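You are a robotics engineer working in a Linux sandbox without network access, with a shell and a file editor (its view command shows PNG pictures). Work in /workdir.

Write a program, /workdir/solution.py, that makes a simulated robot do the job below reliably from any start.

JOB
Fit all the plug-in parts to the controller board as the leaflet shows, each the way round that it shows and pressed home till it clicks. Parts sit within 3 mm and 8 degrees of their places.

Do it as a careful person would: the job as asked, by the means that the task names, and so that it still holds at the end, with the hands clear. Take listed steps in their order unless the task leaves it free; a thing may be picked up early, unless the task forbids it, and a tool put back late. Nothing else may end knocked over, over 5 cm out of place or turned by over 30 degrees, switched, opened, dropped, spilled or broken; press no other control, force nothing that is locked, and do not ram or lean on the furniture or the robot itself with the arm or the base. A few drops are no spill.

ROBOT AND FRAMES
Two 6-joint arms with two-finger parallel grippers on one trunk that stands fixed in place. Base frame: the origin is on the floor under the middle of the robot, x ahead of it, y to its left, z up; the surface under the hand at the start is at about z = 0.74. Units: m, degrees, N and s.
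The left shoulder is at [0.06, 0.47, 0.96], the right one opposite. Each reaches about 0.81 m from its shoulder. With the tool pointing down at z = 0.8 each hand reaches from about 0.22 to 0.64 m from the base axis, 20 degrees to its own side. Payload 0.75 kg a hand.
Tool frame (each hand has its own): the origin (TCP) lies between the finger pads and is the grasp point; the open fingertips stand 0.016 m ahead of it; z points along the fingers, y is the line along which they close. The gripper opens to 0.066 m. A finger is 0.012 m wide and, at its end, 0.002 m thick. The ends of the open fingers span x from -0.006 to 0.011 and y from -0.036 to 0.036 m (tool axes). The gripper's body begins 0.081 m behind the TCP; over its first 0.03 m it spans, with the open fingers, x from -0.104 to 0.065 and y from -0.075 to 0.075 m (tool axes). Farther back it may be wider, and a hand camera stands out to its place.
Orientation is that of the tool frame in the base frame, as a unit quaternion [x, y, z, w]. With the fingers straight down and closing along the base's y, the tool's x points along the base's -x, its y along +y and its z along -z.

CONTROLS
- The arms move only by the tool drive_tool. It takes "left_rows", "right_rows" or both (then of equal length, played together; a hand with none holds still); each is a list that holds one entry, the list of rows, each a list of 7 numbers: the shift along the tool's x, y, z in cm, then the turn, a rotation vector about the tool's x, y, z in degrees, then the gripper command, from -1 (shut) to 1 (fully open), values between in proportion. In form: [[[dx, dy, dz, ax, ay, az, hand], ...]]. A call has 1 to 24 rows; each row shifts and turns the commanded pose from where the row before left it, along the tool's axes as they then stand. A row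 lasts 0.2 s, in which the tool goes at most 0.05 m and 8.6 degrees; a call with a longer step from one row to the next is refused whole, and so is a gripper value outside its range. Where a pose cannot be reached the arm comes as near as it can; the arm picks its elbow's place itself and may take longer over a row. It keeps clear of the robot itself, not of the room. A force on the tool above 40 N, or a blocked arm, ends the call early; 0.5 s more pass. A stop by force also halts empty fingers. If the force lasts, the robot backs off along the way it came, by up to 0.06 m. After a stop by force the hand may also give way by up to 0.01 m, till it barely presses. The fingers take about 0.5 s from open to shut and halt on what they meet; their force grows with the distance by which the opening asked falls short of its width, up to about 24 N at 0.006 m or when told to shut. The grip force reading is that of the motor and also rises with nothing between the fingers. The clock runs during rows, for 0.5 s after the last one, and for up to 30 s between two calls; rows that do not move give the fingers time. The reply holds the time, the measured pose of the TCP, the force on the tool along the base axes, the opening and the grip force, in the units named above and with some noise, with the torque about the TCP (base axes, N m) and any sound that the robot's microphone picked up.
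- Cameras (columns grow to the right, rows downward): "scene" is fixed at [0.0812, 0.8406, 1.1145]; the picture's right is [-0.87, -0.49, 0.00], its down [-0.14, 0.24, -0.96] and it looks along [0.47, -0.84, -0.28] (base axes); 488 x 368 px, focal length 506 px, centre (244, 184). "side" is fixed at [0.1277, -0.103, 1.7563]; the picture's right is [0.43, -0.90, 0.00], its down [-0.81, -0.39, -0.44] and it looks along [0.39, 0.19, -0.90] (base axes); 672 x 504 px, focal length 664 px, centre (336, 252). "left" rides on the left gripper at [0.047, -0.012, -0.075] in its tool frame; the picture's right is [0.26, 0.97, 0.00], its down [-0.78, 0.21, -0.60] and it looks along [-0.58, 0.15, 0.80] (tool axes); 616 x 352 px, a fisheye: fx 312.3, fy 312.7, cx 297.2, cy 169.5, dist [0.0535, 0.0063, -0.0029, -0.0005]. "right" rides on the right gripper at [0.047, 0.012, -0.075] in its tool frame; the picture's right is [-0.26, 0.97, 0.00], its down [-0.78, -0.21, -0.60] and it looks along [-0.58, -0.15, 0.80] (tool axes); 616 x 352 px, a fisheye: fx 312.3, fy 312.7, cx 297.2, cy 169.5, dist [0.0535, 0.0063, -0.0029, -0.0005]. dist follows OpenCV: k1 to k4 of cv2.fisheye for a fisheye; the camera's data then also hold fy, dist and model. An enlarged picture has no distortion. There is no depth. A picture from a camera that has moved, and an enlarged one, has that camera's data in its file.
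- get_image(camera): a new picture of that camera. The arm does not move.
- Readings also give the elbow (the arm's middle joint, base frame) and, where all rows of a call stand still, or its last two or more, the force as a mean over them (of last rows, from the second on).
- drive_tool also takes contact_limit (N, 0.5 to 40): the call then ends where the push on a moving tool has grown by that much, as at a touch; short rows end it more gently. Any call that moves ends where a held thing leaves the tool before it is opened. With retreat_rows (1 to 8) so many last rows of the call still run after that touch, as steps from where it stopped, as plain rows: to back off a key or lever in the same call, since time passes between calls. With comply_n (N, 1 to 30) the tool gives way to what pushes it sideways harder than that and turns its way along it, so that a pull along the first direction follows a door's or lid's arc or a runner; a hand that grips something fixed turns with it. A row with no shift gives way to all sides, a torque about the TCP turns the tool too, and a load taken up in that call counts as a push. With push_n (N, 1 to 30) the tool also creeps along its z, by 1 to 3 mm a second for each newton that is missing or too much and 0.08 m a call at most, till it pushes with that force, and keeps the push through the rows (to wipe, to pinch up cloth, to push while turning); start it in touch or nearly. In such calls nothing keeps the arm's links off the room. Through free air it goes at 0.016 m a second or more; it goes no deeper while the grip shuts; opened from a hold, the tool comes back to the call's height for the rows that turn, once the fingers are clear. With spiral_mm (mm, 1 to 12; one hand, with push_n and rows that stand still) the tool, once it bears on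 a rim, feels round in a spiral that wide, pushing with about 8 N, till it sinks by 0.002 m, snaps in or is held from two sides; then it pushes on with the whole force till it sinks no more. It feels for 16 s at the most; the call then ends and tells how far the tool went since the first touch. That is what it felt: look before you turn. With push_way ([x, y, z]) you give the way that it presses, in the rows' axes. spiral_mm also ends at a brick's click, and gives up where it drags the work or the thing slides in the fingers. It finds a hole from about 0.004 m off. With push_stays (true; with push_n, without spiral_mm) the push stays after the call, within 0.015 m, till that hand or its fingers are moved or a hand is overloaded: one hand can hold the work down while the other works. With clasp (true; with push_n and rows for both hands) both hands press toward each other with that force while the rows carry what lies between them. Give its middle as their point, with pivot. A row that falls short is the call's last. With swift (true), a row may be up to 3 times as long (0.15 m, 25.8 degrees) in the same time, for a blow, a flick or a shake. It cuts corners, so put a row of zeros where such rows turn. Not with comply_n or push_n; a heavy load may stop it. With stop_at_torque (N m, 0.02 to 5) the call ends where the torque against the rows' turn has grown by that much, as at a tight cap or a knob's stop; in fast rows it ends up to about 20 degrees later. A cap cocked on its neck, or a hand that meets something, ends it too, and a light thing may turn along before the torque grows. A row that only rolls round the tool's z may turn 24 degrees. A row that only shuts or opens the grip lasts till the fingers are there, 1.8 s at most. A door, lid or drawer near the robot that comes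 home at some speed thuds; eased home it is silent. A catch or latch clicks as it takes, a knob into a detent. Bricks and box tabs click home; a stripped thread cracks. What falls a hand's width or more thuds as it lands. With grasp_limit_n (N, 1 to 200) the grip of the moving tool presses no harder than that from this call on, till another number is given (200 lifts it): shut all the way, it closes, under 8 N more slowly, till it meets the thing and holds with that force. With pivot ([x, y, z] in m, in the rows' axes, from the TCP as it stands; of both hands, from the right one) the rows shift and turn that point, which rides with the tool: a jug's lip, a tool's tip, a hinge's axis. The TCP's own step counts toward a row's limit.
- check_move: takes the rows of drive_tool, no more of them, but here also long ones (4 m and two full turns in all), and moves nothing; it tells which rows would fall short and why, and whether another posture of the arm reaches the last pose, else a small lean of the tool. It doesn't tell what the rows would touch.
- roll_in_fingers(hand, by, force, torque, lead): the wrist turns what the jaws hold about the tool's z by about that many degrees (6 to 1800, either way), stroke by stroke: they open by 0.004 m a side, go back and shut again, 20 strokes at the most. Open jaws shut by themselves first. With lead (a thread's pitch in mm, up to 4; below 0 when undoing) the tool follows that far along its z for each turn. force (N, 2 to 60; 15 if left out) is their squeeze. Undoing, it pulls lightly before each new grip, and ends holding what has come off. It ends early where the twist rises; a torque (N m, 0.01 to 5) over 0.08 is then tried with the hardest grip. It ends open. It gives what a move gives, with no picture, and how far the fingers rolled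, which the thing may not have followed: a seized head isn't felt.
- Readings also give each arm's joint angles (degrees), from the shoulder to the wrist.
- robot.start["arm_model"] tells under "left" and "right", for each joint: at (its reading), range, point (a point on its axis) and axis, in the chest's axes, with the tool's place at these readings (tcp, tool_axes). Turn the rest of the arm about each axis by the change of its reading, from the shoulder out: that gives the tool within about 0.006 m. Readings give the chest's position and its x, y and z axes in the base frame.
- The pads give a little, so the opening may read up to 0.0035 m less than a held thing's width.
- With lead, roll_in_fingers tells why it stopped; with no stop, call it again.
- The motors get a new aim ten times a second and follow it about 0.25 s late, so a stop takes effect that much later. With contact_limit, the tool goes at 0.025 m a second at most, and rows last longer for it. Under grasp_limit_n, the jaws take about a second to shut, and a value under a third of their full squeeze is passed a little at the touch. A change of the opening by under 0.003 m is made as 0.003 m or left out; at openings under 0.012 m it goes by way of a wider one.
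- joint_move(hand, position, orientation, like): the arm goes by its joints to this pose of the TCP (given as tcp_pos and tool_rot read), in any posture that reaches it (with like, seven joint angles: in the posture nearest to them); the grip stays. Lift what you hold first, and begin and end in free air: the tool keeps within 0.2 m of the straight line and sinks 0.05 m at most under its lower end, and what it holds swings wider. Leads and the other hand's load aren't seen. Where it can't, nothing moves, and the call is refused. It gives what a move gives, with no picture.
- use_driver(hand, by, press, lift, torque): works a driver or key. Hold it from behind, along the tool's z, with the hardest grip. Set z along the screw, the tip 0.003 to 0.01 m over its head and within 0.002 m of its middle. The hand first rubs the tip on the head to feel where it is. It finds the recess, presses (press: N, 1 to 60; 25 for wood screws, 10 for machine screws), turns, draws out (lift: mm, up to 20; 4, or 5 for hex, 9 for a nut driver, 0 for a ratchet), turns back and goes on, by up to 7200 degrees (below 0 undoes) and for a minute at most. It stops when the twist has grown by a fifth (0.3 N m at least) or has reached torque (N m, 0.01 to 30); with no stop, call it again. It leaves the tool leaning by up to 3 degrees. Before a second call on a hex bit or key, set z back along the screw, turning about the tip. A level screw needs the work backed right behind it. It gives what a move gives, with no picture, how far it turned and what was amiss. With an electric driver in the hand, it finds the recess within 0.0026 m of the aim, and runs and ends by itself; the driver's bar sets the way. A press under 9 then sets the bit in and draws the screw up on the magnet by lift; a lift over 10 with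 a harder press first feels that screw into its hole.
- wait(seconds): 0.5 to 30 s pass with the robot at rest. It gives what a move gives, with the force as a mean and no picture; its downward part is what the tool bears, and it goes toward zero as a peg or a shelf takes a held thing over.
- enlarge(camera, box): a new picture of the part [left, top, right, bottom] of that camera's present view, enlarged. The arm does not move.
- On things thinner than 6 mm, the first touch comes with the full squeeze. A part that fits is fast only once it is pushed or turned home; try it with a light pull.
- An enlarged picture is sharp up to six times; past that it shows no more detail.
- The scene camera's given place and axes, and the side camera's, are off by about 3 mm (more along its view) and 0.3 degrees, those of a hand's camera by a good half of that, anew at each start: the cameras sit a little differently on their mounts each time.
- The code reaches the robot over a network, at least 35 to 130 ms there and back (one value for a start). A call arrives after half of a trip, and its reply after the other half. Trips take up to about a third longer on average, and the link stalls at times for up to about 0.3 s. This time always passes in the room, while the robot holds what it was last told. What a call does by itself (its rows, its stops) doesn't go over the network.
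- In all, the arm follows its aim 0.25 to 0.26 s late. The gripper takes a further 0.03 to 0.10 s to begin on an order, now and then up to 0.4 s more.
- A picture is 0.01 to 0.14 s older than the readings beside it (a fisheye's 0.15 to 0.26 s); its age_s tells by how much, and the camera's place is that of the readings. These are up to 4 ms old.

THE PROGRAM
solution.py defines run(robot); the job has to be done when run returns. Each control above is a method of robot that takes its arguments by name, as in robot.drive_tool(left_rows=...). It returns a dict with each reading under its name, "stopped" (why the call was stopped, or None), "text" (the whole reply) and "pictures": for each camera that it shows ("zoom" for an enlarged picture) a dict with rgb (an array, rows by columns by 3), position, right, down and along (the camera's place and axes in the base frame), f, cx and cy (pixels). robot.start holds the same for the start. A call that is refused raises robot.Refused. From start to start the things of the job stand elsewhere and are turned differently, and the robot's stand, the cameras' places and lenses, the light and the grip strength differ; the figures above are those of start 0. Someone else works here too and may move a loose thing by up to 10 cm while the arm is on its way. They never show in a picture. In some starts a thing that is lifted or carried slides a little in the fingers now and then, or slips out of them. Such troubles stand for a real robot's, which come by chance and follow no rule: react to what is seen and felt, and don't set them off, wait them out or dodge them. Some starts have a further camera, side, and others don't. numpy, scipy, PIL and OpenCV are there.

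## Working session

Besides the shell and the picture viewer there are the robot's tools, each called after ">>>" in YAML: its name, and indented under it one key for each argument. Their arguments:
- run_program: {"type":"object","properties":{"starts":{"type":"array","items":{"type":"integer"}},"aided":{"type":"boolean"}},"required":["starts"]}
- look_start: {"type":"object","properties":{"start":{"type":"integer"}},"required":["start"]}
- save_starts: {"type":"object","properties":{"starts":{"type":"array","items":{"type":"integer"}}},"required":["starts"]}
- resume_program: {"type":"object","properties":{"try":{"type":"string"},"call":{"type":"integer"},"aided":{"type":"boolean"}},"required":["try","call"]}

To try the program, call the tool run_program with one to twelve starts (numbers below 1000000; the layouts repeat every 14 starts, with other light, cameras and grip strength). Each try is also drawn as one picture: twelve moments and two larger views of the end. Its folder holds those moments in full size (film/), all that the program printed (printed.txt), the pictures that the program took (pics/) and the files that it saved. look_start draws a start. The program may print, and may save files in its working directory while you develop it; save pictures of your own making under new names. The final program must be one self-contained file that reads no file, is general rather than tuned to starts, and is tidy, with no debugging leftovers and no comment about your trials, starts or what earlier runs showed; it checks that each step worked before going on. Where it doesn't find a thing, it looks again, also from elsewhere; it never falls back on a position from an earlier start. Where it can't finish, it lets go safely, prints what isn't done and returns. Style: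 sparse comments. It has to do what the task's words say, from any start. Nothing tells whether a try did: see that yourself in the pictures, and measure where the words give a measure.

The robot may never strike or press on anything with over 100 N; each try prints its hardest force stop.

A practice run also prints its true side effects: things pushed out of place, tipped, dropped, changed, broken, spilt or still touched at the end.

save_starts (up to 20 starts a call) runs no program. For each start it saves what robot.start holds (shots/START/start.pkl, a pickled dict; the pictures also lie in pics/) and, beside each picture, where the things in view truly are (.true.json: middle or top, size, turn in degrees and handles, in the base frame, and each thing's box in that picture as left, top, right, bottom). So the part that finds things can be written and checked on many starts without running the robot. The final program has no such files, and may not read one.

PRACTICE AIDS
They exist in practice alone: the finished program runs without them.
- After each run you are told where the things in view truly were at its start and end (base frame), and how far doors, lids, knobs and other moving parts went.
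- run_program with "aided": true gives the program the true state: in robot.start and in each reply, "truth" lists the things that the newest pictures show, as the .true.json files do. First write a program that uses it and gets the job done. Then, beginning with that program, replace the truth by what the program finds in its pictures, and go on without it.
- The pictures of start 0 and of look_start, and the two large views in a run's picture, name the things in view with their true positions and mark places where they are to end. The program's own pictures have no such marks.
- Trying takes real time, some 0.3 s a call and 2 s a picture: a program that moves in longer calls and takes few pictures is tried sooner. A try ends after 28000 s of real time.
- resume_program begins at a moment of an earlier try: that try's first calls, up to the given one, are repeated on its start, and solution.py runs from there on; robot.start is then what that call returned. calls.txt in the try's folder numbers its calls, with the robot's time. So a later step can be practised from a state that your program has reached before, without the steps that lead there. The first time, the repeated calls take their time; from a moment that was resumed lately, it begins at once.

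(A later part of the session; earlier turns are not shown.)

```bash
cd /workdir && cat src/job.py
```

```text
# ---------------------------------------------------------------- getting about and looking

class Workplace:
    def __init__(self, robot):
        self.arms = [Arm(robot, 'left'), Arm(robot, 'right')]
        self.steps = leaflet_steps()
        self.places = [place for step in self.steps for place in step]
        self.cal = self.chart = None
        self.heights = Heights(np.full(Heights.CELLS, 0.81, np.float32))
        self.mistaken, self.last_seen = [], None

    def other(self, arm):
        return self.arms[arm is self.arms[0]]

    def nearer_arm(self, point):
        return min(self.arms, key=lambda arm: np.linalg.norm(point - arm.chain.shoulder))

    def fitted(self):
        return [(SHAPES[p.kind], self.cal.board @ p.seat) for p in self.places if p.filled]

    def with_board(self, heights):
        for shape, T in [(BOARD, self.cal.board)] + self.fitted():
            heights.add_shape(shape, T)
        return heights

    def room_along(self, arm, path):
        tools, other = arm.chain.fk(np.array(path)), self.other(arm)
        pts = apply(tools, np.concatenate([hand_points(arm.width, arm.side), arm.load]))
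        near = apply(inv(other.pose), pts)
        return np.min([self.heights.room(pts, 8), room_at_fingers(near, other.width) - 0.01, room_at_body(near, other.side) - 0.01], 0)

    def travel(self, arm, goal):
        """Through free air to a posture, by the first of several ways that has room."""
        lift = np.eye(6)[1] * RAD
        ways = [[], [arm.q - 6 * lift], [goal - 6 * lift]] + [[arm.q - k * lift, goal - k * lift] for k in (5, 10, 18)]
        ways.append([arm.q - 10 * lift, arm.home, goal - 10 * lift])
        ways.append([arm.home, np.r_[arm.home[:3], goal[3:]], goal - np.eye(6)[0] * (goal[0] - arm.home[0]) / 3])
        tried = []
        for via in ways:
            path = [q for a, b in pairwise([arm.q, *via, goal]) for q in arm.sweep(a, b)]
            room = self.room_along(arm, [q for a, b in pairwise([arm.q] + path) for q in (a, (a + b) / 2)] + [goal])
            steps = np.arange(len(room))
            needed = np.minimum(np.minimum(room[0] + 0.003 * steps, room[-1] + 0.003 * steps[::-1]) - 0.002, 0.025)
            tried.append((np.min(room - needed), path))
            if tried[-1][0] >= 0:
                break
        arm.follow(max(tried, key=lambda t: t[0])[1], 2)
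        off, turned = gap(arm.pose, arm.chain.fk(goal))
        if off > 0.007 or turned > 2 * RAD:
            note('RESYNC', arm.name, off * 1e3, turned / RAD, f1(goal / RAD))
            arm.jump(goal)

    def park(self, arm):
        if np.abs(arm.q - arm.home).max() > 8 * RAD:
            self.travel(arm, arm.home)

    def go_alone(self, arm, T):
        self.park(self.other(arm))
        self.travel(arm, arm.chain.ik(T))

    def look_at(self, point, distance, radius, slope=25, turn=0, arm=None):
        """A picture of the point from about that distance, slope and side, with the fingers masked."""
        arm = arm or self.nearer_arm(point)
        way = point - arm.chain.shoulder
        azimuth = np.arctan2(way[1], way[0])
        aside, tilt, roll, off, far = combinations(*(np.array(a) * RAD for a in (range(-60, 61, 30), range(-15, 50, 10), range(-150, 151, 50),
                                                                                 (22, 30, 38))), distance * np.array([1, 1.2, 1.5, 2]))
        axes, rays = pointing(azimuth + aside, tilt, roll), np.stack([-np.sin(off), 0 * off, np.cos(off)], 1)
        tools = frame(axes, point) @ frame(None, -arm.eye * [1, 0, 1] - far[:, None] * rays)
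        q, cost = arm.chain.solve(tools)
        askew = np.arccos(np.clip(dot(axes, rays[:, None]) @ pointing(azimuth + turn * RAD, slope * RAD)[:, 2], -1, 1)) / RAD
        cost += 4 * np.log(far / distance) + (askew / 20) ** 2 + (off / RAD - 30) ** 2 / 500 + 0.15 * np.abs(q - arm.q).max(1) + (tilt / RAD / 90) ** 2
        best = [i for i in np.argsort(cost)[:300] if np.isfinite(cost[i])]
        best = [i for i, room in zip(best, self.heights.room(apply(tools[best], hand_points(0.066, arm.side)), 8)) if room > 0.015]
        if not best:
            raise Setback('no view of that spot')
        arm.set_jaws(0.066)
        self.go_alone(arm, tools[best[0]])
        return self.look_down(arm, point, radius)

    @staticmethod
    def look_down(arm, point, radius):
        view = arm.look(point, radius)
        view.seen = finger_mask(view, arm.pose, arm.width)
        return view

    def find_board(self):
        for x, y in ((0.52, 0), (0.5, 0.2), (0.5, -0.2), (0.38, 0), (0.62, 0)):
            point = np.array([x, y, MAT_TOP])
            view = self.look_at(point, 0.36, 0.2)
            T, quality, _ = max((fit_pose(view, BOARD, T, loose(0.015, 5), (3, 2, 2, 1, 1, 0), count=500) for T in board_guesses(view, point)),
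                                key=lambda fit: fit[1])
            trace('board', view, [(BOARD, T)], quality)
            if quality > 0.3:
                centre = apply(T, BOARD.middle)
                self.cal = Calibration(self.arms, frame(rz(np.arctan2(T[1, 0], T[0, 0])), [*centre[:2], MAT_TOP]))
                return
        raise Setback('the board was not found')

    def sight_board(self, view, others=()):
        """Where this picture shows the board; a good sighting also improves the arm's calibration."""
        fresh = sum(s[0] is view.arm for s in self.cal.sightings) < 4
        T, quality, covariance = fit_pose(view, BOARD, self.cal.board, 3 * self.cal.spread(view),
                                          (4, 4, 3, 3, 2, 2, 1, 1, 0) if fresh else (3, 2, 1, 1, 0), others, 600)
        note('sight', quality, rel(self.cal.board, T))
        return self.cal.add(view, T, covariance) if quality > 0.33 else None

    def calibrate(self, arm):
        middle = apply(self.cal.board, BOARD.middle)
        way = (middle - arm.chain.shoulder) * [1, 1, 0]
        good = 0
        for aside, tilt, roll, back in ((0, 10, 0, 11), (35, 35, -60, 9), (0, 15, -70, 9), (0, 25, -140, 9), (0, 40, 0, 10), (-35, 35, 60, 9),
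                                        (0, 15, 70, 9), (0, 25, 140, 9), (-50, 20, 0, 12), (50, 20, 0, 12), (0, 25, 30, 14), (0, 25, -30, 14)):
            tools = frame(pointing(np.arctan2(way[1], way[0]) + aside * RAD, tilt * RAD, roll * RAD),
                          middle - np.outer(np.arange(8) * 0.015, unit(way))) @ frame(None, [0.03, 0, -back / 100])
            self.go_alone(arm, tools[np.argmin(arm.chain.solve(tools)[1] + 0.3 * np.arange(8))])
            good += self.sight_board(self.look_down(arm, apply(arm.pose @ arm.mount, [0, -0.015, 0.2]), 0.1)) is not None
            if good == 8:
                return
        raise Setback('the %s camera does not see the board well' % arm.name)

    def scan(self, point, anew=True, slope=10, turn=0):
        view = self.look_at(point, 0.27, 0.15, slope, turn)
        trace('survey', view, point=point, board=self.cal.board)
        self.chart.add(view, point, 0.2, anew)

    def survey(self, turn=0):
        """Chart all of the table that the arms can reach."""
        self.chart.merit[:] = 0
        for k, y in enumerate(np.linspace(0.42, -0.38, 6)):
            for x in (0.32, 0.49, 0.66)[::1 if k % 2 else -1]:
                self.scan(np.array([x, y, MAT_TOP]), False, 25 if turn else 10, turn)

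    def take_stock(self):
        self.chart.sort_out()
        self.heights = self.with_board(self.chart.heights(True))

    def get_bearings(self):
        for arm in self.arms:
            arm.jump(arm.home)
        self.find_board()
        for arm in self.arms[::-1]:
            self.calibrate(arm)
        self.chart = Chart(self.cal.board)
        self.survey()
        self.chart.lay_out()
        self.take_stock()

    def inspect(self, kind, point, turn):
        """Look closely at what lies at the point; a sighting if it is a part of that kind."""
        view = self.look_at(point, 0.16, 0.065, 25, turn)
        self.chart.add(view, point, 0.09, True)
        self.take_stock()
        points = [p for _, p in self.chart.spots(kind) if np.linalg.norm(p - point) < 0.03][:2]
        if not points:
            trace('gone', view, [], kind)
            return None
        points = [view.ground(view.project(np.r_[p[:2], MAT_TOP]), p[2]) for p in points]
        others = [(BOARD, self.cal.board), (self.chart.slab, self.chart.mat)]
        seen = locate(view, kind, points, others)
        rival = max((locate(view, k, [seen.middle], others).score for k in lookalikes(kind, self.places)), default=0)
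        trace('part', view, [(SHAPES[kind], seen.pose)], kind, seen.edges, seen.score, rival, point=points[0])
        return seen if seen.score > max(0.52, rival) else None

    def find(self, kind):
        """A sighting of a loose part of that kind; where it is not, look around, and then everywhere anew."""
        for turn in (0, 70, -70):
            for _ in range(8):
                spots = [p for _, p in self.chart.spots(kind) if not any(k == kind and np.linalg.norm(p - m) < 0.018 for k, m in self.mistaken)]
                if self.last_seen is not None:
                    spots, self.last_seen = [self.last_seen], None
                if not spots:
                    break
                seen = self.inspect(kind, spots[0], turn)
                if seen:
                    return seen
                self.mistaken.append((kind, spots[0]))
                self.scan(spots[0])
                self.take_stock()
            self.mistaken = []
            self.survey(turn + 35)
            self.take_stock()
        raise Missing('it was not found')


class Missing(Setback):
    """A part is nowhere to be seen."""


def lookalikes(kind, places):
    """Other parts, not yet fitted, of much the same colour."""
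    kinds = {p.kind for p in places if not p.filled} - {kind}
    return [k for k in kinds if SHAPES[k].paint[0] == SHAPES[kind].paint[0] or {k, kind} <= set(GREY_PARTS)]


# ---------------------------------------------------------------- the job

class Job(Workplace):
    def __init__(self, robot):
        super().__init__(robot)
        self.holder = self.held = self.span = None
        self.luck = np.random.default_rng(0)

    def fingers(self, *arms):
        return [(finger_shape(max(arm.width, self.span - 0.001) if arm is self.holder else arm.width), arm.pose) for arm in arms]

    def hold(self, arm, kind, pose):
        self.holder, self.held = arm, inv(arm.pose) @ pose
        if kind == 'knob':
            self.held = self.held @ frame(rz(np.arctan2(self.held[1, 1], self.held[1, 0])))
        arm.load = apply(self.held, SHAPES[kind].hull)

    def let_go(self, arm, opening):
        arm.work_jaws(opening)
        arm.load = arm.load[:0]
        if arm is self.holder:
            self.holder = None

    def close_on(self, arm, kind, pose, width):
        arm.work_jaws(0)
        arm.play([arm.aim])
        note('grip', width * 1e3, arm.width * 1e3)
        if not -0.0045 < arm.width - width < 0.003 or arm.width < 0.001:
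            arm.work_jaws(opened(width))
            raise Setback('the fingers did not close on it')
        middle = apply(inv(arm.pose) @ pose, grasps_of(family(kind)).pinches[0].middle)
        self.hold(arm, kind, shifted(pose, -middle[1] * arm.pose[:3, 1]))
        self.span = width

    def see_held(self, kind, view=None, others=(), search=True):
        """Measure how the part lies in the fingers."""
        arm, shape = self.holder, SHAPES[kind]
        view = view or arm.look(apply(arm.pose @ self.held, shape.middle), 0.034)
        others = self.fingers(arm) + list(others)
        seen = Sighting(view, kind, arm.pose @ self.held, loose(0.002, 7), others).refined()
        if search:
            seen = seen.or_turned()
            if seen.score < 0.55:
                seen = max(seen, locate(view, kind, [apply(arm.pose @ self.held, shape.middle)], others), key=lambda s: s.score)
        trace('held', view, [(shape, seen.pose)], seen.edges, seen.score, rel(arm.pose @ self.held, seen.pose), 'w', arm.width * 1e3)
        if seen.edges < 0.2:
            raise Setback('it cannot be made out in the fingers')
        self.hold(arm, kind, seen.pose)

    def choose_pick(self, route, seen, shadow):
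        """The arm, the grasp and the jaws' width for the cheapest way from where the part lies to its place."""
        g, turns, whims, options = route.grasps, route.place.turns, self.whims(route), []
        for wary, thorough, enough in ((True, False, 3), (False, False, 3.5), (True, True, 5), (False, True, np.inf)):
            heights = self.with_board(self.chart.heights(wary, shadow))
            for arm in self.arms:
                costs = route.costs(arm, seen.pose @ turns, g.tools, opened(g.width), heights)
                cost, i = route.first_grasp(arm, costs.min(0) + whims, thorough)
                options.append((cost + 1.5 * (not wary), arm, turns[costs[:, i].argmin()] @ g.tools[i], g.width[i]))
            best = min(options, key=lambda o: o[0])
            note('pick', *['%s %.1f' % (o[1].name, o[0]) for o in options[-2:]])
            if best[0] < enough:
                return best[1:]
        raise Setback('no way to take it')

    def whims(self, route):
        """After failures, other grasps get their chance."""
        g = route.grasps
        return self.luck.random(g.group.max() + 1)[g.group] * min(route.place.failures, 3) * 0.7

    def resting(self, seen):
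        """The seen pose, moved along the line of sight toward where the part would touch the ground."""
        hull, ray = apply(seen.pose, SHAPES[seen.kind].hull), unit(seen.middle - seen.view.pose[:3, 3])
        beyond = self.chart.beyond[Heights.cells(hull)]
        hover = np.min(hull[:, 2] - np.where(beyond < -0.002, MAT_TOP, TABLE))
        note('hover', hover * 1e3)
        return shifted(seen.pose, 0.5 * hover * ray / min(ray[2], -0.5) * -1) if abs(hover) < 0.004 and np.ptp(np.sign(beyond)) == 0 else seen.pose

    def pick(self, route):
        kind = route.place.kind
        seen = self.find(kind)
        shadow, around = self.chart.shadow(seen), seen.others
        for _ in range(3):
            seen.pose = self.resting(seen)
            arm, grasp, width = self.choose_pick(route, seen, shadow)
            tool = seen.pose @ grasp
            up = unit(Z - tool[2, 1] * tool[:3, 1])
            note('grasp', arm.name, width * 1e3, 'tilt', np.arccos(-tool[2, 2]) / RAD, 'in part', np.arccos(-grasp[2, 2]) / RAD, 'up', f1(seen.pose[2, :3]), 'q', f1(arm.chain.ik(tool) / RAD))
            arm.set_jaws(opened(width, 0.022))
            self.go_alone(arm, shifted(tool, 0.04 * Z - 0.01 * tool[:3, 2]))
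            arm.line(shifted(tool, 0.024 * up), 0.01, 2)
            view = arm.look(seen.middle, 0.04)
            again = Sighting(view, kind, seen.pose, loose(0.002, 5), self.fingers(arm) + around).refined().or_turned()
            trace('hover', view, [(SHAPES[kind], again.pose)], again.edges, again.score, rel(seen.pose, again.pose))
            if again.score < 0.45:
                raise Setback('it is no longer there')
            changed, seen = gap(seen.pose, again.pose), again
            if changed[1] < 12 * RAD:
                break
        pose = self.resting(seen)
        tool = pose @ grasp
        arm.set_jaws(opened(width))
        arm.line(shifted(tool, 0.014 * up), 0.005, 2)
        arm.line(shifted(tool, 0.0007 * up), 0.004, 2)
        miss = arm.settle(tool, 0.001)
        note('settled', miss * 1e3, rel(tool, arm.pose))
        self.close_on(arm, kind, pose, width)
        self.chart.merit[shadow] = 0
        arm.line(shifted(arm.pose, 0.04 * Z), 0.008, 2)
        self.take_stock()
        self.see_held(kind)

    def hand_over(self, kind, pose, grasp, width):
        giver, taker = self.holder, self.other(self.holder)
        self.go_alone(giver, pose)
        giver.settle(pose, 0.003, 1)
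        part = giver.pose @ self.held
        taker.set_jaws(opened(width))
        self.travel(taker, taker.chain.ik(part @ grasp @ frame(None, -0.06 * Z)))
        taker.line(part @ grasp @ frame(None, -0.022 * Z), 0.01, 2)
        view = taker.look(apply(part, SHAPES[kind].middle), 0.04)
        seen = Sighting(view, kind, part, loose(0.0015, 2), self.fingers(giver, taker)).refined()
        trace('offer', view, [(SHAPES[kind], seen.pose)], seen.edges, seen.score, rel(part, seen.pose))
        if seen.edges > 0.35 and gap(part, seen.pose)[1] < 8 * RAD:
            part = seen.pose
        taker.line(part @ grasp @ frame(None, -0.008 * Z), 0.005, 1)
        taker.line(part @ grasp, 0.004, 2)
        miss = taker.settle(part @ grasp, 0.001)
        note('settled', miss * 1e3, rel(part @ grasp, taker.pose))
        giver_opening = opened(self.span, 0.006)
        self.close_on(taker, kind, part, width)
        self.let_go(giver, giver_opening)
        giver.line(giver.pose @ frame(None, -0.06 * Z), 0.008)
        self.park(giver)
        taker.play([taker.aim])
        self.see_held(kind)

    def bring(self, route):
        """Take the held part on toward its place: into it, into the other hand, or to a stop on the table."""
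        place = route.place
        for passes in range(3):
            state = self.holder, self.held, self.span
            direct, turn = route.seat_for(*state)
            direct += 2 * place.refusals - place.regrips
            note('direct', self.holder.name, direct)
            if direct > 3.5:
                (stop, pose), (across, plan) = route.stop_for(*state), route.handover(*state)
                note('stop', stop, 'across', across)
                if across < min(direct, stop) and passes < 2:
                    self.hand_over(place.kind, *plan)
                    place.refusals = 0
                    continue
                if stop < direct or direct == np.inf:
                    place.refusals, place.regrips = 0, place.regrips + 1
                    return self.put_down(place.kind, pose if stop < np.inf else None)
            return self.insert(place, turn)

    def gauge(self, place, turn, search=False):
        """One picture of the held part over its place; gives the seat as seen beside it."""
        arm, shape = self.holder, SHAPES[place.kind]
        view = arm.look(apply(arm.pose @ self.held, shape.middle * [1, 1, 0]), 0.047)
        board = self.sight_board(view, self.fingers(arm) + self.fitted() + [(shape, arm.pose @ self.held)])
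        board = self.cal.board if board is None else board
        self.see_held(place.kind, view, [(BOARD, board)] + self.fitted(), search)
        return board @ place.seat @ turn

    def offset(self, seat):
        return (self.holder.pose @ self.held)[:3, 3] - seat[:3, 3]

    def feel_in(self, place, seat):
        """Set the part on the socket's rim and drag it, under a light push, to the middle."""
        arm, bias = self.holder, (place.depth - 0.003) * Z
        seated = seat @ inv(self.held)
        arm.line(shifted(seated, (place.depth + 0.003) * Z), 0.003)
        log = []
        for k in range(12):
            miss = self.offset(seat)
            log.append('(%s)' % f1(miss * 1e3))
            if k and miss[2] < place.depth - 0.0005 and np.hypot(*miss[:2]) < 0.0005 or miss[2] < place.depth - 0.002:
                break
            bias -= np.r_[0.7 * miss[:2], 0.0015 * (k > 0 and miss[2] > place.depth + 0.0001 and bias[2] > place.depth - 0.007)]
            arm.follow([arm.chain.ik(shifted(seated, bias))])
        note('feel', *log, rel(seat, arm.pose @ self.held))

    def push(self, arm, seated, point, forces):
        """Push harder and harder until the part clicks."""
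        arm.sounds.clear()
        for force in forces:
            going = arm.bear_down(shifted(seated, max(arm.pose[2, 3] - seated[2, 3] - 0.002, 0) * Z), force, point)
            note('push', force, f1((arm.pose[:3, 3] - seated[:3, 3]) * 1e3), f1(arm.value('ft_force')), 'sh', arm.aim[1] / RAD)
            if 'snap' in arm.sounds or not going:
                break
        arm.ease()
        return 'snap' in arm.sounds

    def insert(self, place, turn):
        arm, seat = self.holder, self.cal.board @ place.seat @ turn
        self.go_alone(arm, shifted(seat @ inv(self.held), (place.depth + 0.035) * Z))
        note('insert', arm.name, 'tilt', np.arccos(-arm.pose[2, 2]) / RAD, 'q', f1(arm.chain.ik(seat @ inv(self.held)) / RAD))
        for attempt in range(3):
            arm.line(shifted(seat @ inv(self.held), (place.depth + 0.008) * Z), 0.01, 2)
            seat = self.gauge(place, turn)
            self.feel_in(place, seat)
            place.done = self.push(arm, seat @ inv(self.held), apply(seat, place.top), (8, 14, 20, 24, 28, 32))
            if not place.done:
                seat = self.gauge(place, turn)
            note('after', rel(seat, arm.pose @ self.held))
            if place.done or self.offset(seat)[2] < max(place.depth - 0.002, 0.001):
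                place.filled = True
                self.let_go(arm, opened(self.span, 0.005))
                arm.line(shifted(arm.pose, 0.035 * Z), 0.008, 2)
                self.take_stock()
                return
        place.refusals += 1
        raise Setback('it does not go in')

    def check(self, place, view):
        """How the part lies against its seat."""
        others = [(s, T) for s, T in self.fitted() if np.linalg.norm(T[:3, 3] - apply(self.cal.board, place.seat[:3, 3])) > 0.002]
        others += self.fingers(view.arm)
        board = self.sight_board(view, self.fitted() + self.fingers(view.arm))
        board = self.cal.board if board is None else board
        seat = board @ place.seat
        seen = max((Sighting(view, place.kind, shifted(seat, h * Z), loose(0.002, 4), others + [(BOARD, board)]) for h in (0, 0.004)),
                   key=lambda s: s.score).refined()
        trace('check', view, [(SHAPES[place.kind], seen.pose)], seen.edges, seen.score, rel(seat, seen.pose))
        return seen, inv(seat) @ seen.pose

    def press_home(self, place):
        point = apply(self.cal.board @ place.seat, place.top)
        self.check(place, self.look_at(point, 0.13, 0.05))
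        if place.done:
            return
        arm, tool = pressing_pose(self.arms, point, self.heights)
        note('poke', arm.name, 'tilt', np.arccos(-tool[2, 2]) / RAD, 'q', f1(arm.chain.ik(tool) / RAD))
        arm.set_jaws(0)
        self.go_alone(arm, shifted(tool, 0.035 * Z))
        arm.line(shifted(tool, 0.009 * Z), 0.008, 2)
        arm.settle(shifted(tool, 0.009 * Z), 0.001)
        place.done = self.push(arm, tool, point, (6, 12, 18, 23, 28, 32, 36, 46))
        arm.line(shifted(tool, 0.035 * Z), 0.01)
        self.check(place, self.look_at(point, 0.13, 0.05))
        if not place.done:
            place.done = True
            note('NOCLICK', place.kind)

    def free_spot(self, kind):
        """A pose for the held part on a free spot of the mat, whichever way up."""
        arm, hull = self.holder, apply(self.held, SHAPES[kind].hull)
        x, y, aside, tilt, roll = combinations(np.arange(-0.09, 0.06, 0.03), np.arange(0.05, 0.33, 0.03) * arm.side,
                                               np.arange(-90, 91, 45) * RAD, np.arange(0, 50, 15) * RAD, np.arange(0, 360, 45) * RAD)
        axes, spots = pointing(aside - 0.5 * arm.side, tilt, roll), apply(self.chart.mat, np.stack([x, y, 0 * x], 1))
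        lowest = (axes[:, 2] @ np.concatenate([hull, finger_points(0.04) + 0.002 * Z]).T).min(1)
        tools = frame(axes, spots - np.outer(lowest, Z))
        cost = pose_costs(arm, tools, opened(self.span), self.heights) - 2 * (axes @ self.held[:3, 2])[:, 2]
        return tools[np.argmin(cost + 100 * (self.heights.at(spots, 30) - MAT_TOP))] @ self.held

    def put_down(self, kind, pose=None):
        arm, pose = self.holder, self.free_spot(kind) if pose is None else pose
        self.go_alone(arm, shifted(pose @ inv(self.held), 0.035 * Z))
        self.see_held(kind, search=False)
        tool = pose @ inv(self.held)
        arm.line(shifted(tool, 0.006 * Z), 0.008, 2)
        arm.line(shifted(tool, -0.0015 * Z), 0.002, 2)
        note('down', rel(tool, arm.pose))
        arm.ease()
        self.let_go(arm, opened(self.span))
        arm.line(shifted(arm.pose, 0.04 * Z), 0.008)
        self.last_seen = apply(pose, SHAPES[kind].middle)

    def withdraw(self):
        """After a setback: take the push off, get clear, and see whether the part is still held."""
        for arm in sorted(self.arms, key=lambda arm: arm is self.holder):
            arm.ease()
            if arm is self.holder and arm.width < 0.4 * self.span:
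                self.let_go(arm, opened(self.span))
            if np.abs(arm.q - arm.home).max() > 8 * RAD:
                way = -arm.pose[:3, 2] if self.holder is self.other(arm) else Z
                arm.play(arm.straight(arm.pose, shifted(arm.pose, 0.05 * way), 0.008))

    def fill(self, place):
        while not place.done and place.failures + place.regrips < 10:
            try:
                if not place.filled:
                    route = Route(self.arms, place, self.cal.board, self.heights)
                    if self.holder is None:
                        self.pick(route)
                    self.bring(route)
                if place.filled:
                    self.press_home(place)
            except Setback as trouble:
                note('SETBACK', trouble)
                place.trouble = str(trouble)
                place.failures += 10 if isinstance(trouble, Missing) else 1
                self.withdraw()
        if self.holder:
            self.put_down(place.kind)
        self.last_seen = None

    def work(self):
        self.get_bearings()
        for place in self.places:
            note('=====', place.kind, 'cpu', time.process_time())
            if place.under is None or place.under.done:
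                self.fill(place)
        for arm in self.arms:
            self.park(arm)


def run(robot):
    job = Job(robot)
    try:
        job.work()
    except (Setback, robot.Refused) as trouble:
        print('Stopped:', trouble)
    for place in job.places:
        if not place.done:
            print('Not done: %s (%s)' % (place.kind, place.trouble))
```

```bash
cd /workdir && cat src/table.py exp/devlog.py dev.py tmp/show.py exp/e15.py
```

```text
# ---------------------------------------------------------------- what lies on the table

def plan_view(view, middle, cells, pitch, z):
    """The picture as if seen from above: grid points, their colours and which of them are seen."""
    steps = np.arange(-cells, cells) * pitch
    pts = np.stack(np.meshgrid(middle[0] + steps, middle[1] + steps, [z], indexing='ij'), -1)[:, :, 0]
    uv = view.project(pts)
    level = int(np.clip(np.log2(view.f * pitch / np.linalg.norm(view.pose[:3, 3] - middle)), 0, 3))
    return pts, view.sample(uv, level), view.inside(uv)


def board_guesses(view, middle):
    """Poses of the board whose colours, seen from above, match the picture best."""
    pitch, weights = 0.003, np.array([1, 1, 0.2], np.float32)
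    pts, rgb, seen = plan_view(view, middle, 120, pitch, MAT_TOP + PCB / 1000)
    mat = PAINT_TINT[PAINT_NAMES.index('mat')]
    picture = np.where(seen[..., None], tint(rgb), mat) * weights
    x, y = combinations(*[np.arange(-46, 47) * pitch] * 2)
    depth = BOARD.hits(100 * Z, np.stack([x, y, 0 * x - 100], 1))
    model = (np.where(np.isfinite(depth.min(1))[:, None], PAINT_TINT[BOARD.paint[depth.argmin(1)]], mat) * weights).reshape(93, 93, 3)
    found = []
    for yaw in range(0, 360, 4):
        turned = cv2.warpAffine(model, cv2.getRotationMatrix2D((46, 46), yaw, 1), (93, 93), borderMode=cv2.BORDER_REPLICATE)
        _, score, _, (j, i) = cv2.minMaxLoc(cv2.matchTemplate(picture, turned, cv2.TM_CCOEFF_NORMED))
        found.append((score, frame(rz(yaw * RAD), [*pts[i + 46, j + 46, :2], MAT_TOP])))
    best = max(found, key=lambda f: f[0])[1]
    return best, best @ frame(rz(np.pi))


def square(n):
    return np.ones((n, n), np.uint8)


def patches(mask):
    """The connected patches of a mask, as arrays of cells."""
    _, labels, stats, _ = cv2.connectedComponentsWithStats(mask.astype(np.uint8))
    return [np.argwhere(labels[i:i + h, j:j + w] == k) + [i, j] for k, (j, i, w, h, _) in enumerate(stats) if k]


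GREY_PARTS = {'heat sink': (1, -0.3), 'regulator': (0.8, 0.9), 'knob': (-0.1, 1)}


class Chart:
    """The table from above, mm by mm, put together from the hands' pictures."""
    HUES = np.array([PAINT_NAMES.index(p) for p in (*DRIVER_PAINTS, 'teal', 'orange', 'green', 'pink', 'metal', 'wood', 'mat')])
    BLACK, GREY, WOOD, MAT, BARE = (PAINT_NAMES.index(p) for p in ('black', 'metal', 'wood', 'mat', 'table'))

    def __init__(self, board):
        self.board = board
        self.tints = np.zeros((*Heights.CELLS, 3), np.float16)
        self.rough, self.merit = np.zeros((2, *Heights.CELLS), np.float16)

    @staticmethod
    def points(cells):
        return np.concatenate([cells / 1000 + Heights.ORIGIN, np.full((len(cells), 1), MAT_TOP)], 1)

    def add(self, view, point, reach, anew=False):
        """Chart a picture where it has the best view so far or, anew, wherever it has a fair one."""
        n = int(reach * 1000)
        i, j = np.clip(Heights.cells(point), n, Heights.CELLS - n)
        pts, rgb, seen = plan_view(view, self.points(np.array([[i, j]]))[0], n, 0.001, MAT_TOP)
        way = view.pose[:3, 3] - pts
        seen &= ~BOARD_ROOM.hides(apply(inv(self.board), view.pose[:3, 3]), apply(inv(self.board), pts.reshape(-1, 3))).reshape(seen.shape)
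        tints = tint(rgb)
        steep = np.hypot(*np.gradient(tints[..., 2]))
        rough = cv2.blur(np.where(cv2.erode(seen.astype(np.uint8), square(5)), np.minimum(steep, 0.2), 0), (5, 5))
        merit = seen * way[..., 2] ** 2 / dot(way, way) ** 1.25
        window = np.s_[i - n:i + n, j - n:j + n]
        use = seen & (units(way)[..., 2] > 0.55) if anew else merit > self.merit[window]
        for layer, values in ((self.tints, tints), (self.rough, rough), (self.merit, merit)):
            layer[window][use] = values[use]

    @staticmethod
    def shadow(seen):
        """The cells that a sighted part covers in its picture."""
        hull = apply(seen.pose, SHAPES[seen.kind].hull)
        pts = seen.view.ground(seen.view.project(np.concatenate([hull + 0.004 * way for way in (X, Y, -X, -Y)])), MAT_TOP)
        return cv2.fillConvexPoly(np.zeros(Heights.CELLS, np.uint8), cv2.convexHull(np.stack(Heights.cells(pts)[::-1], 1)), 1) > 0

    def hue_off(self, paint):
        return np.hypot(*np.moveaxis(self.tints[..., :2] - PAINT_TINT[paint, :2], -1, 0))

    def lay_out(self):
        """Find the mat, and the leaflet that leans behind it."""
        plain = cv2.morphologyEx(((self.hue_off(self.MAT) < 0.06) & (self.merit > 0)).astype(np.uint8), cv2.MORPH_OPEN, square(15))
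        cells = [p for p in patches(plain) if len(p) > 8000]
        if not cells:
            raise Setback('the mat was not found')
        centre, size, angle = cv2.minAreaRect(np.concatenate(cells))
        quarter = round(angle / 90)
        self.mat = frame(rz((angle - 90 * quarter) * RAD), self.points(np.array([centre]))[0])
        self.half = np.roll(size, quarter) / 2000 + 0.004
        self.slab = Solid([box(0, 0, -12, *(self.half * 2000), -1, 'mat')])
        x, y = self.half[0] + np.arange(8, 100) / 1000, np.arange(-360, 360) / 1000
        light = self.tints[..., 2][Heights.cells(apply(self.mat, np.stack(combinations(x, y, 0.0), 1)))].reshape(len(x), -1)
        rise = cv2.blur(np.float32(light[4:] - light[:-4]), (15, 1))
        row = np.median(rise[:, 210:-210], axis=1).argmax()
        foot = np.minimum(rise[max(row - 3, 0):row + 4].max(0), 0.15)
        left = y[np.convolve(foot, np.ones(420), 'valid').argmax()]
        self.leaflet = x[row] + 0.006, left - 0.012, left + 0.432
        i, j = np.indices(Heights.CELLS, np.float32) / 1000
        x, y = (np.float32(k[0]) * i + np.float32(k[1]) * j + np.float32(k @ [*Heights.ORIGIN, 0, 1]) for k in inv(self.mat)[:2])
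        self.beyond = np.maximum(np.abs(x) - self.half[0], np.abs(y) - self.half[1]).astype(np.float16)
        behind = x - self.leaflet[0]
        wide = np.maximum(self.leaflet[1] - y, y - self.leaflet[2])
        self.ground = np.where(self.beyond < 0, MAT_TOP, TABLE + np.clip(1.9 * behind, 0, 0.27) * (wide < 0)).astype(np.float32)
        self.open = ((behind < -0.009) | (wide > 0.2 * behind)) & (np.abs(x + 0.05) < 0.27) & (np.abs(y) < 0.53)
        self.label = (np.abs(x + self.half[0] - 0.016) < 0.014) & (np.abs(y) < 0.086)

    def sort_out(self):
        """Tell what stands out from the ground: cloths, and small things by their paints."""
        on_mat, rim = self.beyond < -0.007, np.abs(self.beyond - 0.001) < 0.008
        light, tinted = self.tints[..., 2], self.hue_off(self.BARE)
        self.cloth = np.zeros(Heights.CELLS, np.uint8)
        for cells in patches(cv2.morphologyEx(np.uint8(self.open & (self.beyond > 0.004) & (tinted > 0.2)), cv2.MORPH_OPEN, square(5))):
            self.cloth[tuple(cells.T)] = len(cells) > 2200
        self.cloth = cv2.morphologyEx(self.cloth, cv2.MORPH_CLOSE, square(21))
        odd = np.where(on_mat, self.hue_off(self.MAT) > 0.1, tinted > 0.12) | (self.rough > 0.055) | (light < 4.2)
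        odd &= self.open & (self.merit > 0) & (cv2.dilate(self.cloth, square(9)) == 0)
        far = self.tints[odd][:, None, :2] - PAINT_TINT[self.HUES, :2]
        paint = self.HUES[dot(far, far).argmin(1)]
        dark = light[odd] < 4.45
        grey = np.isin(paint, (self.GREY, self.WOOD, self.MAT))
        paint[grey] = np.where((rim | self.label)[odd] & ~dark, self.BARE, np.where(dark, self.BLACK, self.GREY))[grey]
        self.paint = np.full(Heights.CELLS, self.BARE, np.uint8)
        self.paint[odd] = paint
        self.paint[cv2.morphologyEx(np.uint8(self.paint != self.BARE), cv2.MORPH_OPEN, square(3)) == 0] = self.BARE

    def spots(self, kind):
        """Where a part of that kind may lie, with the strength of the signs, best first."""
        weights = np.zeros(len(PAINTS), np.float32)
        if kind in GREY_PARTS:
            weights[self.HUES] = -2
            weights[[self.GREY, self.BLACK]] = GREY_PARTS[kind]
        else:
            weights[[SHAPES[kind].paint[0], self.BLACK]] = 1, -0.5 if 'fuse' in kind else 0.2
        signs = cv2.GaussianBlur(weights[self.paint], (0, 0), 300 * min(SHAPES[kind].size.max(), 0.03))
        cells = np.argwhere((signs == cv2.dilate(signs, square(17))) & (signs > 0.04))
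        points = self.points(cells)
        points[:, 2] = np.minimum(self.ground[tuple(cells.T)], MAT_TOP) + 0.007
        return sorted(zip(signs[tuple(cells.T)], points), key=lambda s: -s[0])

    def heights(self, wary, without=False):
        """Ground, cloths and loose things, these as tall as they may be or only as they surely are."""
        things = np.uint8((self.paint != self.BARE) > without)
        things = cv2.morphologyEx(cv2.morphologyEx(things, cv2.MORPH_CLOSE, square(3)), cv2.MORPH_OPEN, square(7))
        dome = np.minimum(0.0015 * cv2.distanceTransform(self.cloth, cv2.DIST_L2, 3), 0.08)
        return Heights(self.ground + dome + cv2.erode(things, square(3 if wary else 7)) * np.float32(0.02 if wary else 0.007))


import pickle, time, traceback, os
np.set_printoptions(precision=2, suppress=True, linewidth=200)
LOG, OUT, NOW = [], open('out.txt', 'w', buffering=1), [0.0]
NAME = {id(BOARD): 'board', **{id(s): k for k, s in SHAPES.items()}}
f1 = lambda a: ' '.join('%.1f' % x for x in a)
def out(*a): OUT.write('%6.1f ' % NOW[0] + ' '.join('%.2f' % x if isinstance(x, (float, np.floating)) else str(x) for x in a) + '\n')
def rel(S, T): D = inv(S) @ T; return f1(np.concatenate([D[:3, 3] * 1e3, rotvec(D) / RAD]))
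def dump(d):
    with open('log.pk', 'ab') as f: pickle.dump(d, f)
def trace(tag, view, items=(), *notes, **more):
    NOW.append(0); out('#%d' % (len(NOW) - 2), tag, view.arm.name, *notes)
    rgb = view.raw
    dump(dict(kind='pic', tag=tag, jpg=cv2.imencode('.jpg', rgb, [1, 95])[1], f=view.f, c=view.centre, pose=view.pose.copy(), tool=view.arm.pose,
              width=view.arm.width, arm=view.arm.name, items=[(NAME.get(id(s)), T) for s, T in items], t=NOW[0], notes=notes, **more))
_read = Arm.read
def _r(s, reply):
    _read(s, reply); NOW[0] = reply['time']
    if reply.get('stopped') or reply.get('heard'): out('!!', s.name, reply.get('heard'), (reply.get('stopped') or '')[:150])
    extra = ' | '.join(l for l in reply['text'].split('\n') if l and not l.startswith(('time', 'left_', 'right_', 'chest', 'heard', 'truth')))
    if extra and not reply.get('stopped') and extra[:25] not in TEXTS[-1:]: TEXTS.append(extra[:25]); out('TEXT', s.name, extra[:300])
TEXTS = []
Arm.read = _r
_vinit = View.__init__
def _v(s, rgb, *a): _vinit(s, rgb, *a); s.raw = rgb
View.__init__ = _v
note = out
import resource
MB = lambda: resource.getrusage(resource.RUSAGE_SELF).ru_maxrss // 1024
_run = run
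def run(robot):
    try: _run(robot)
    except Exception: out(traceback.format_exc()); print(traceback.format_exc()[-600:])
    out('END cpu', time.process_time(), 'MB', MB())
exec(open('/workdir/src/base.py').read())
import json, pickle, glob
from PIL import Image
np.set_printoptions(precision=4,suppress=True,linewidth=200)
def loadpic(f):
    p={k:(np.array(v) if isinstance(v,list) else v) for k,v in json.load(open(f[:-4]+'.json')).items()}
    p['rgb']=np.array(Image.open(f).convert('RGB')); return p
def camT(p):
    R=np.stack([p['right'],p['down'],p['along']],1); u,_,v=np.linalg.svd(R)
    return frame(u@v,p['position'])
def proj(p,pts,T=None):
    c=apply(inv(camT(p) if T is None else T),pts)
    return np.stack([p['cx']+p['f']*c[...,0]/c[...,2],p['cy']+p['f']*c[...,1]/c[...,2]],-1)
def back(p,uv,z,T=None):
    T=camT(p) if T is None else T; uv=np.array(uv,float)
    d=np.stack([(uv[...,0]-p['cx'])/p['f'],(uv[...,1]-p['cy'])/p['f'],np.ones(uv.shape[:-1])],-1)@T[:3,:3].T
    return T[:3,3]+d*((z-T[2,3])/d[...,2])[...,None]
def tri(obs):
    A=np.zeros((3,3));b=np.zeros(3)
    for p,uv in obs:
        T=camT(p); d=unit(T[:3,:3]@[(uv[0]-p['cx'])/p['f'],(uv[1]-p['cy'])/p['f'],1]); M=np.eye(3)-np.outer(d,d); A+=M;b+=M@T[:3,3]
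    return np.linalg.solve(A,b)
def lastrun(): return sorted(glob.glob('/workdir/runs/*'))[-1]
exec(open('/workdir/src/vision.py').read())
def mkview(p,gain=1): return View(p['rgb']*np.asarray(gain,np.float32),p['f'],p['cx']-.5,p['cy']-.5,camT(p))
def draw(view,items,up=1):
    im=np.clip(view.rgb,0,255).astype(np.uint8).copy()
    if up!=1: im=cv2.resize(im,None,fx=up,fy=up,interpolation=cv2.INTER_CUBIC)
    for sh,T,*c in items:
        o=sh.outline(apply(inv(T),view.pose[:3,3]),0.0004 if sh.size.max()<.1 else .0007)
        for u,v in (view.project(apply(T,o['pts']))+.5)*up:
            if 0<=u<im.shape[1] and 0<=v<im.shape[0]: im[int(v),int(u)]=c[0] if c else (255,255,0)
    return im
def sheet(ims,cols,out,scale=1):
    if scale!=1: ims=[cv2.resize(i,None,fx=scale,fy=scale,interpolation=cv2.INTER_AREA) for i in ims]
    h=max(i.shape[0] for i in ims);w=max(i.shape[1] for i in ims)
    W=np.zeros((h*((len(ims)+cols-1)//cols),w*cols,3),np.uint8)
    for k,i in enumerate(ims): W[k//cols*h:k//cols*h+i.shape[0],k%cols*w:k%cols*w+i.shape[1]]=i
    Image.fromarray(W).save(out)
def label(im,t): cv2.putText(im,t,(3,14),0,0.45,(0,0,0),3); cv2.putText(im,t,(3,14),0,0.45,(255,255,255),1); return im
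for _f in ('models','search','hand','arm','plan'): exec(open('/workdir/src/%s.py'%_f).read())
def lview(l): return View(l['rgb'],l['f'],*l['c'],l['pose'])
def loadlog(run=None): return pickle.load(open((run or lastrun())+'/log.pkl','rb'))
exec(open('/workdir/src/table.py').read())
def runs(n=None):
    R=sorted(glob.glob('/workdir/runs/*')); n=n or R[-1].split('/')[-1][:3]
    return [r for r in R if r.split('/')[-1].startswith(str(n).zfill(3))]
def rd(run):
    if not run.startswith('/'): run=glob.glob('/workdir/runs/'+run)[0]
    f=open(run+'/log.pk','rb'); L=[]
    try:
        while 1: L.append(pickle.load(f))
    except EOFError: return L
def pics(run): return [l for l in rd(run) if l['kind']=='pic']
def lview(l):
    v=View(cv2.imdecode(l['jpg'],1) if 'jpg' in l else l['rgb'],l['f'],*l['c'],l['pose']); v.seen=finger_mask(v,l['tool'],l['width']); return v
exec(open('/workdir/dev.py').read())
import sys
# show.py run_glob  expr(list of indexes | tag)  [cols] [scale]
P=pics(sys.argv[1]); a=sys.argv[2]
I=[i for i,l in enumerate(P) if l['tag'] in a.split(',')] if a[0].isalpha() else list(eval('np.r_['+a+']'))
ims=[]
for i in I:
    l=P[i]; v=lview(l); ims.append(label(draw(v,[(BOARD if k=='board' else SHAPES[k],T) for k,T in l['items'] if k]),'%d %s %s'%(i,l['tag'],' '.join('%.2f'%x if isinstance(x,float) else str(x) for x in l['notes'])[:50])))
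c=int(sys.argv[3]) if len(sys.argv)>3 else min(len(ims),4)
sheet(ims,c,'/workdir/tmp/a.png',float(sys.argv[4]) if len(sys.argv)>4 else min(1,2.4/c))


def _run(robot):
    job = Job(robot)
    truth = robot.start['truth']
    truth = truth['things'] if isinstance(truth, dict) else truth
    job.get_bearings()
    out('MB', MB())
    b = [t for t in truth if t['name'] == 'controller board'][0]
    W = job.cal.board @ inv(frame(rz(b['yaw'] * RAD), [*b['centre'][:2], .752]))
    names = {'module': None}
    todo = []
    for t in truth:
        kind = [k for k in SHAPES if k in t['name']]
        if kind and kind[0] != 'stand': todo.append((kind[0], apply(W, t['centre']), t))
    for kind in ('red fuse', 'blue fuse', 'knob'):
        for _, p in job.chart.spots(kind)[:4]:
            if all(np.linalg.norm(p - q) > 0.022 for _, q, _ in todo):
                todo.append((kind, p, None)); break
    dump(dict(kind='chart', mat=job.chart.mat, half=job.chart.half, W=W, board=job.cal.board, spots={k: job.chart.spots(k)[:6] for k in SHAPES if k != 'stand'}))
    todo.sort(key=lambda t: t[1][1])
    for n, (kind, p, t) in enumerate(todo):
        for dist, slope, turn in ((0.16, 35, -50), (0.16, 35, 50), (0.13, 10, 0)):
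            try:
                v = job.look_at(p, dist, 0.05, slope, turn)
                trace('set', v, [], kind, point=p, truth=t, n=n)
            except Setback as e:
                out('SETBACK', e)
    for arm in job.arms: job.park(arm)
```

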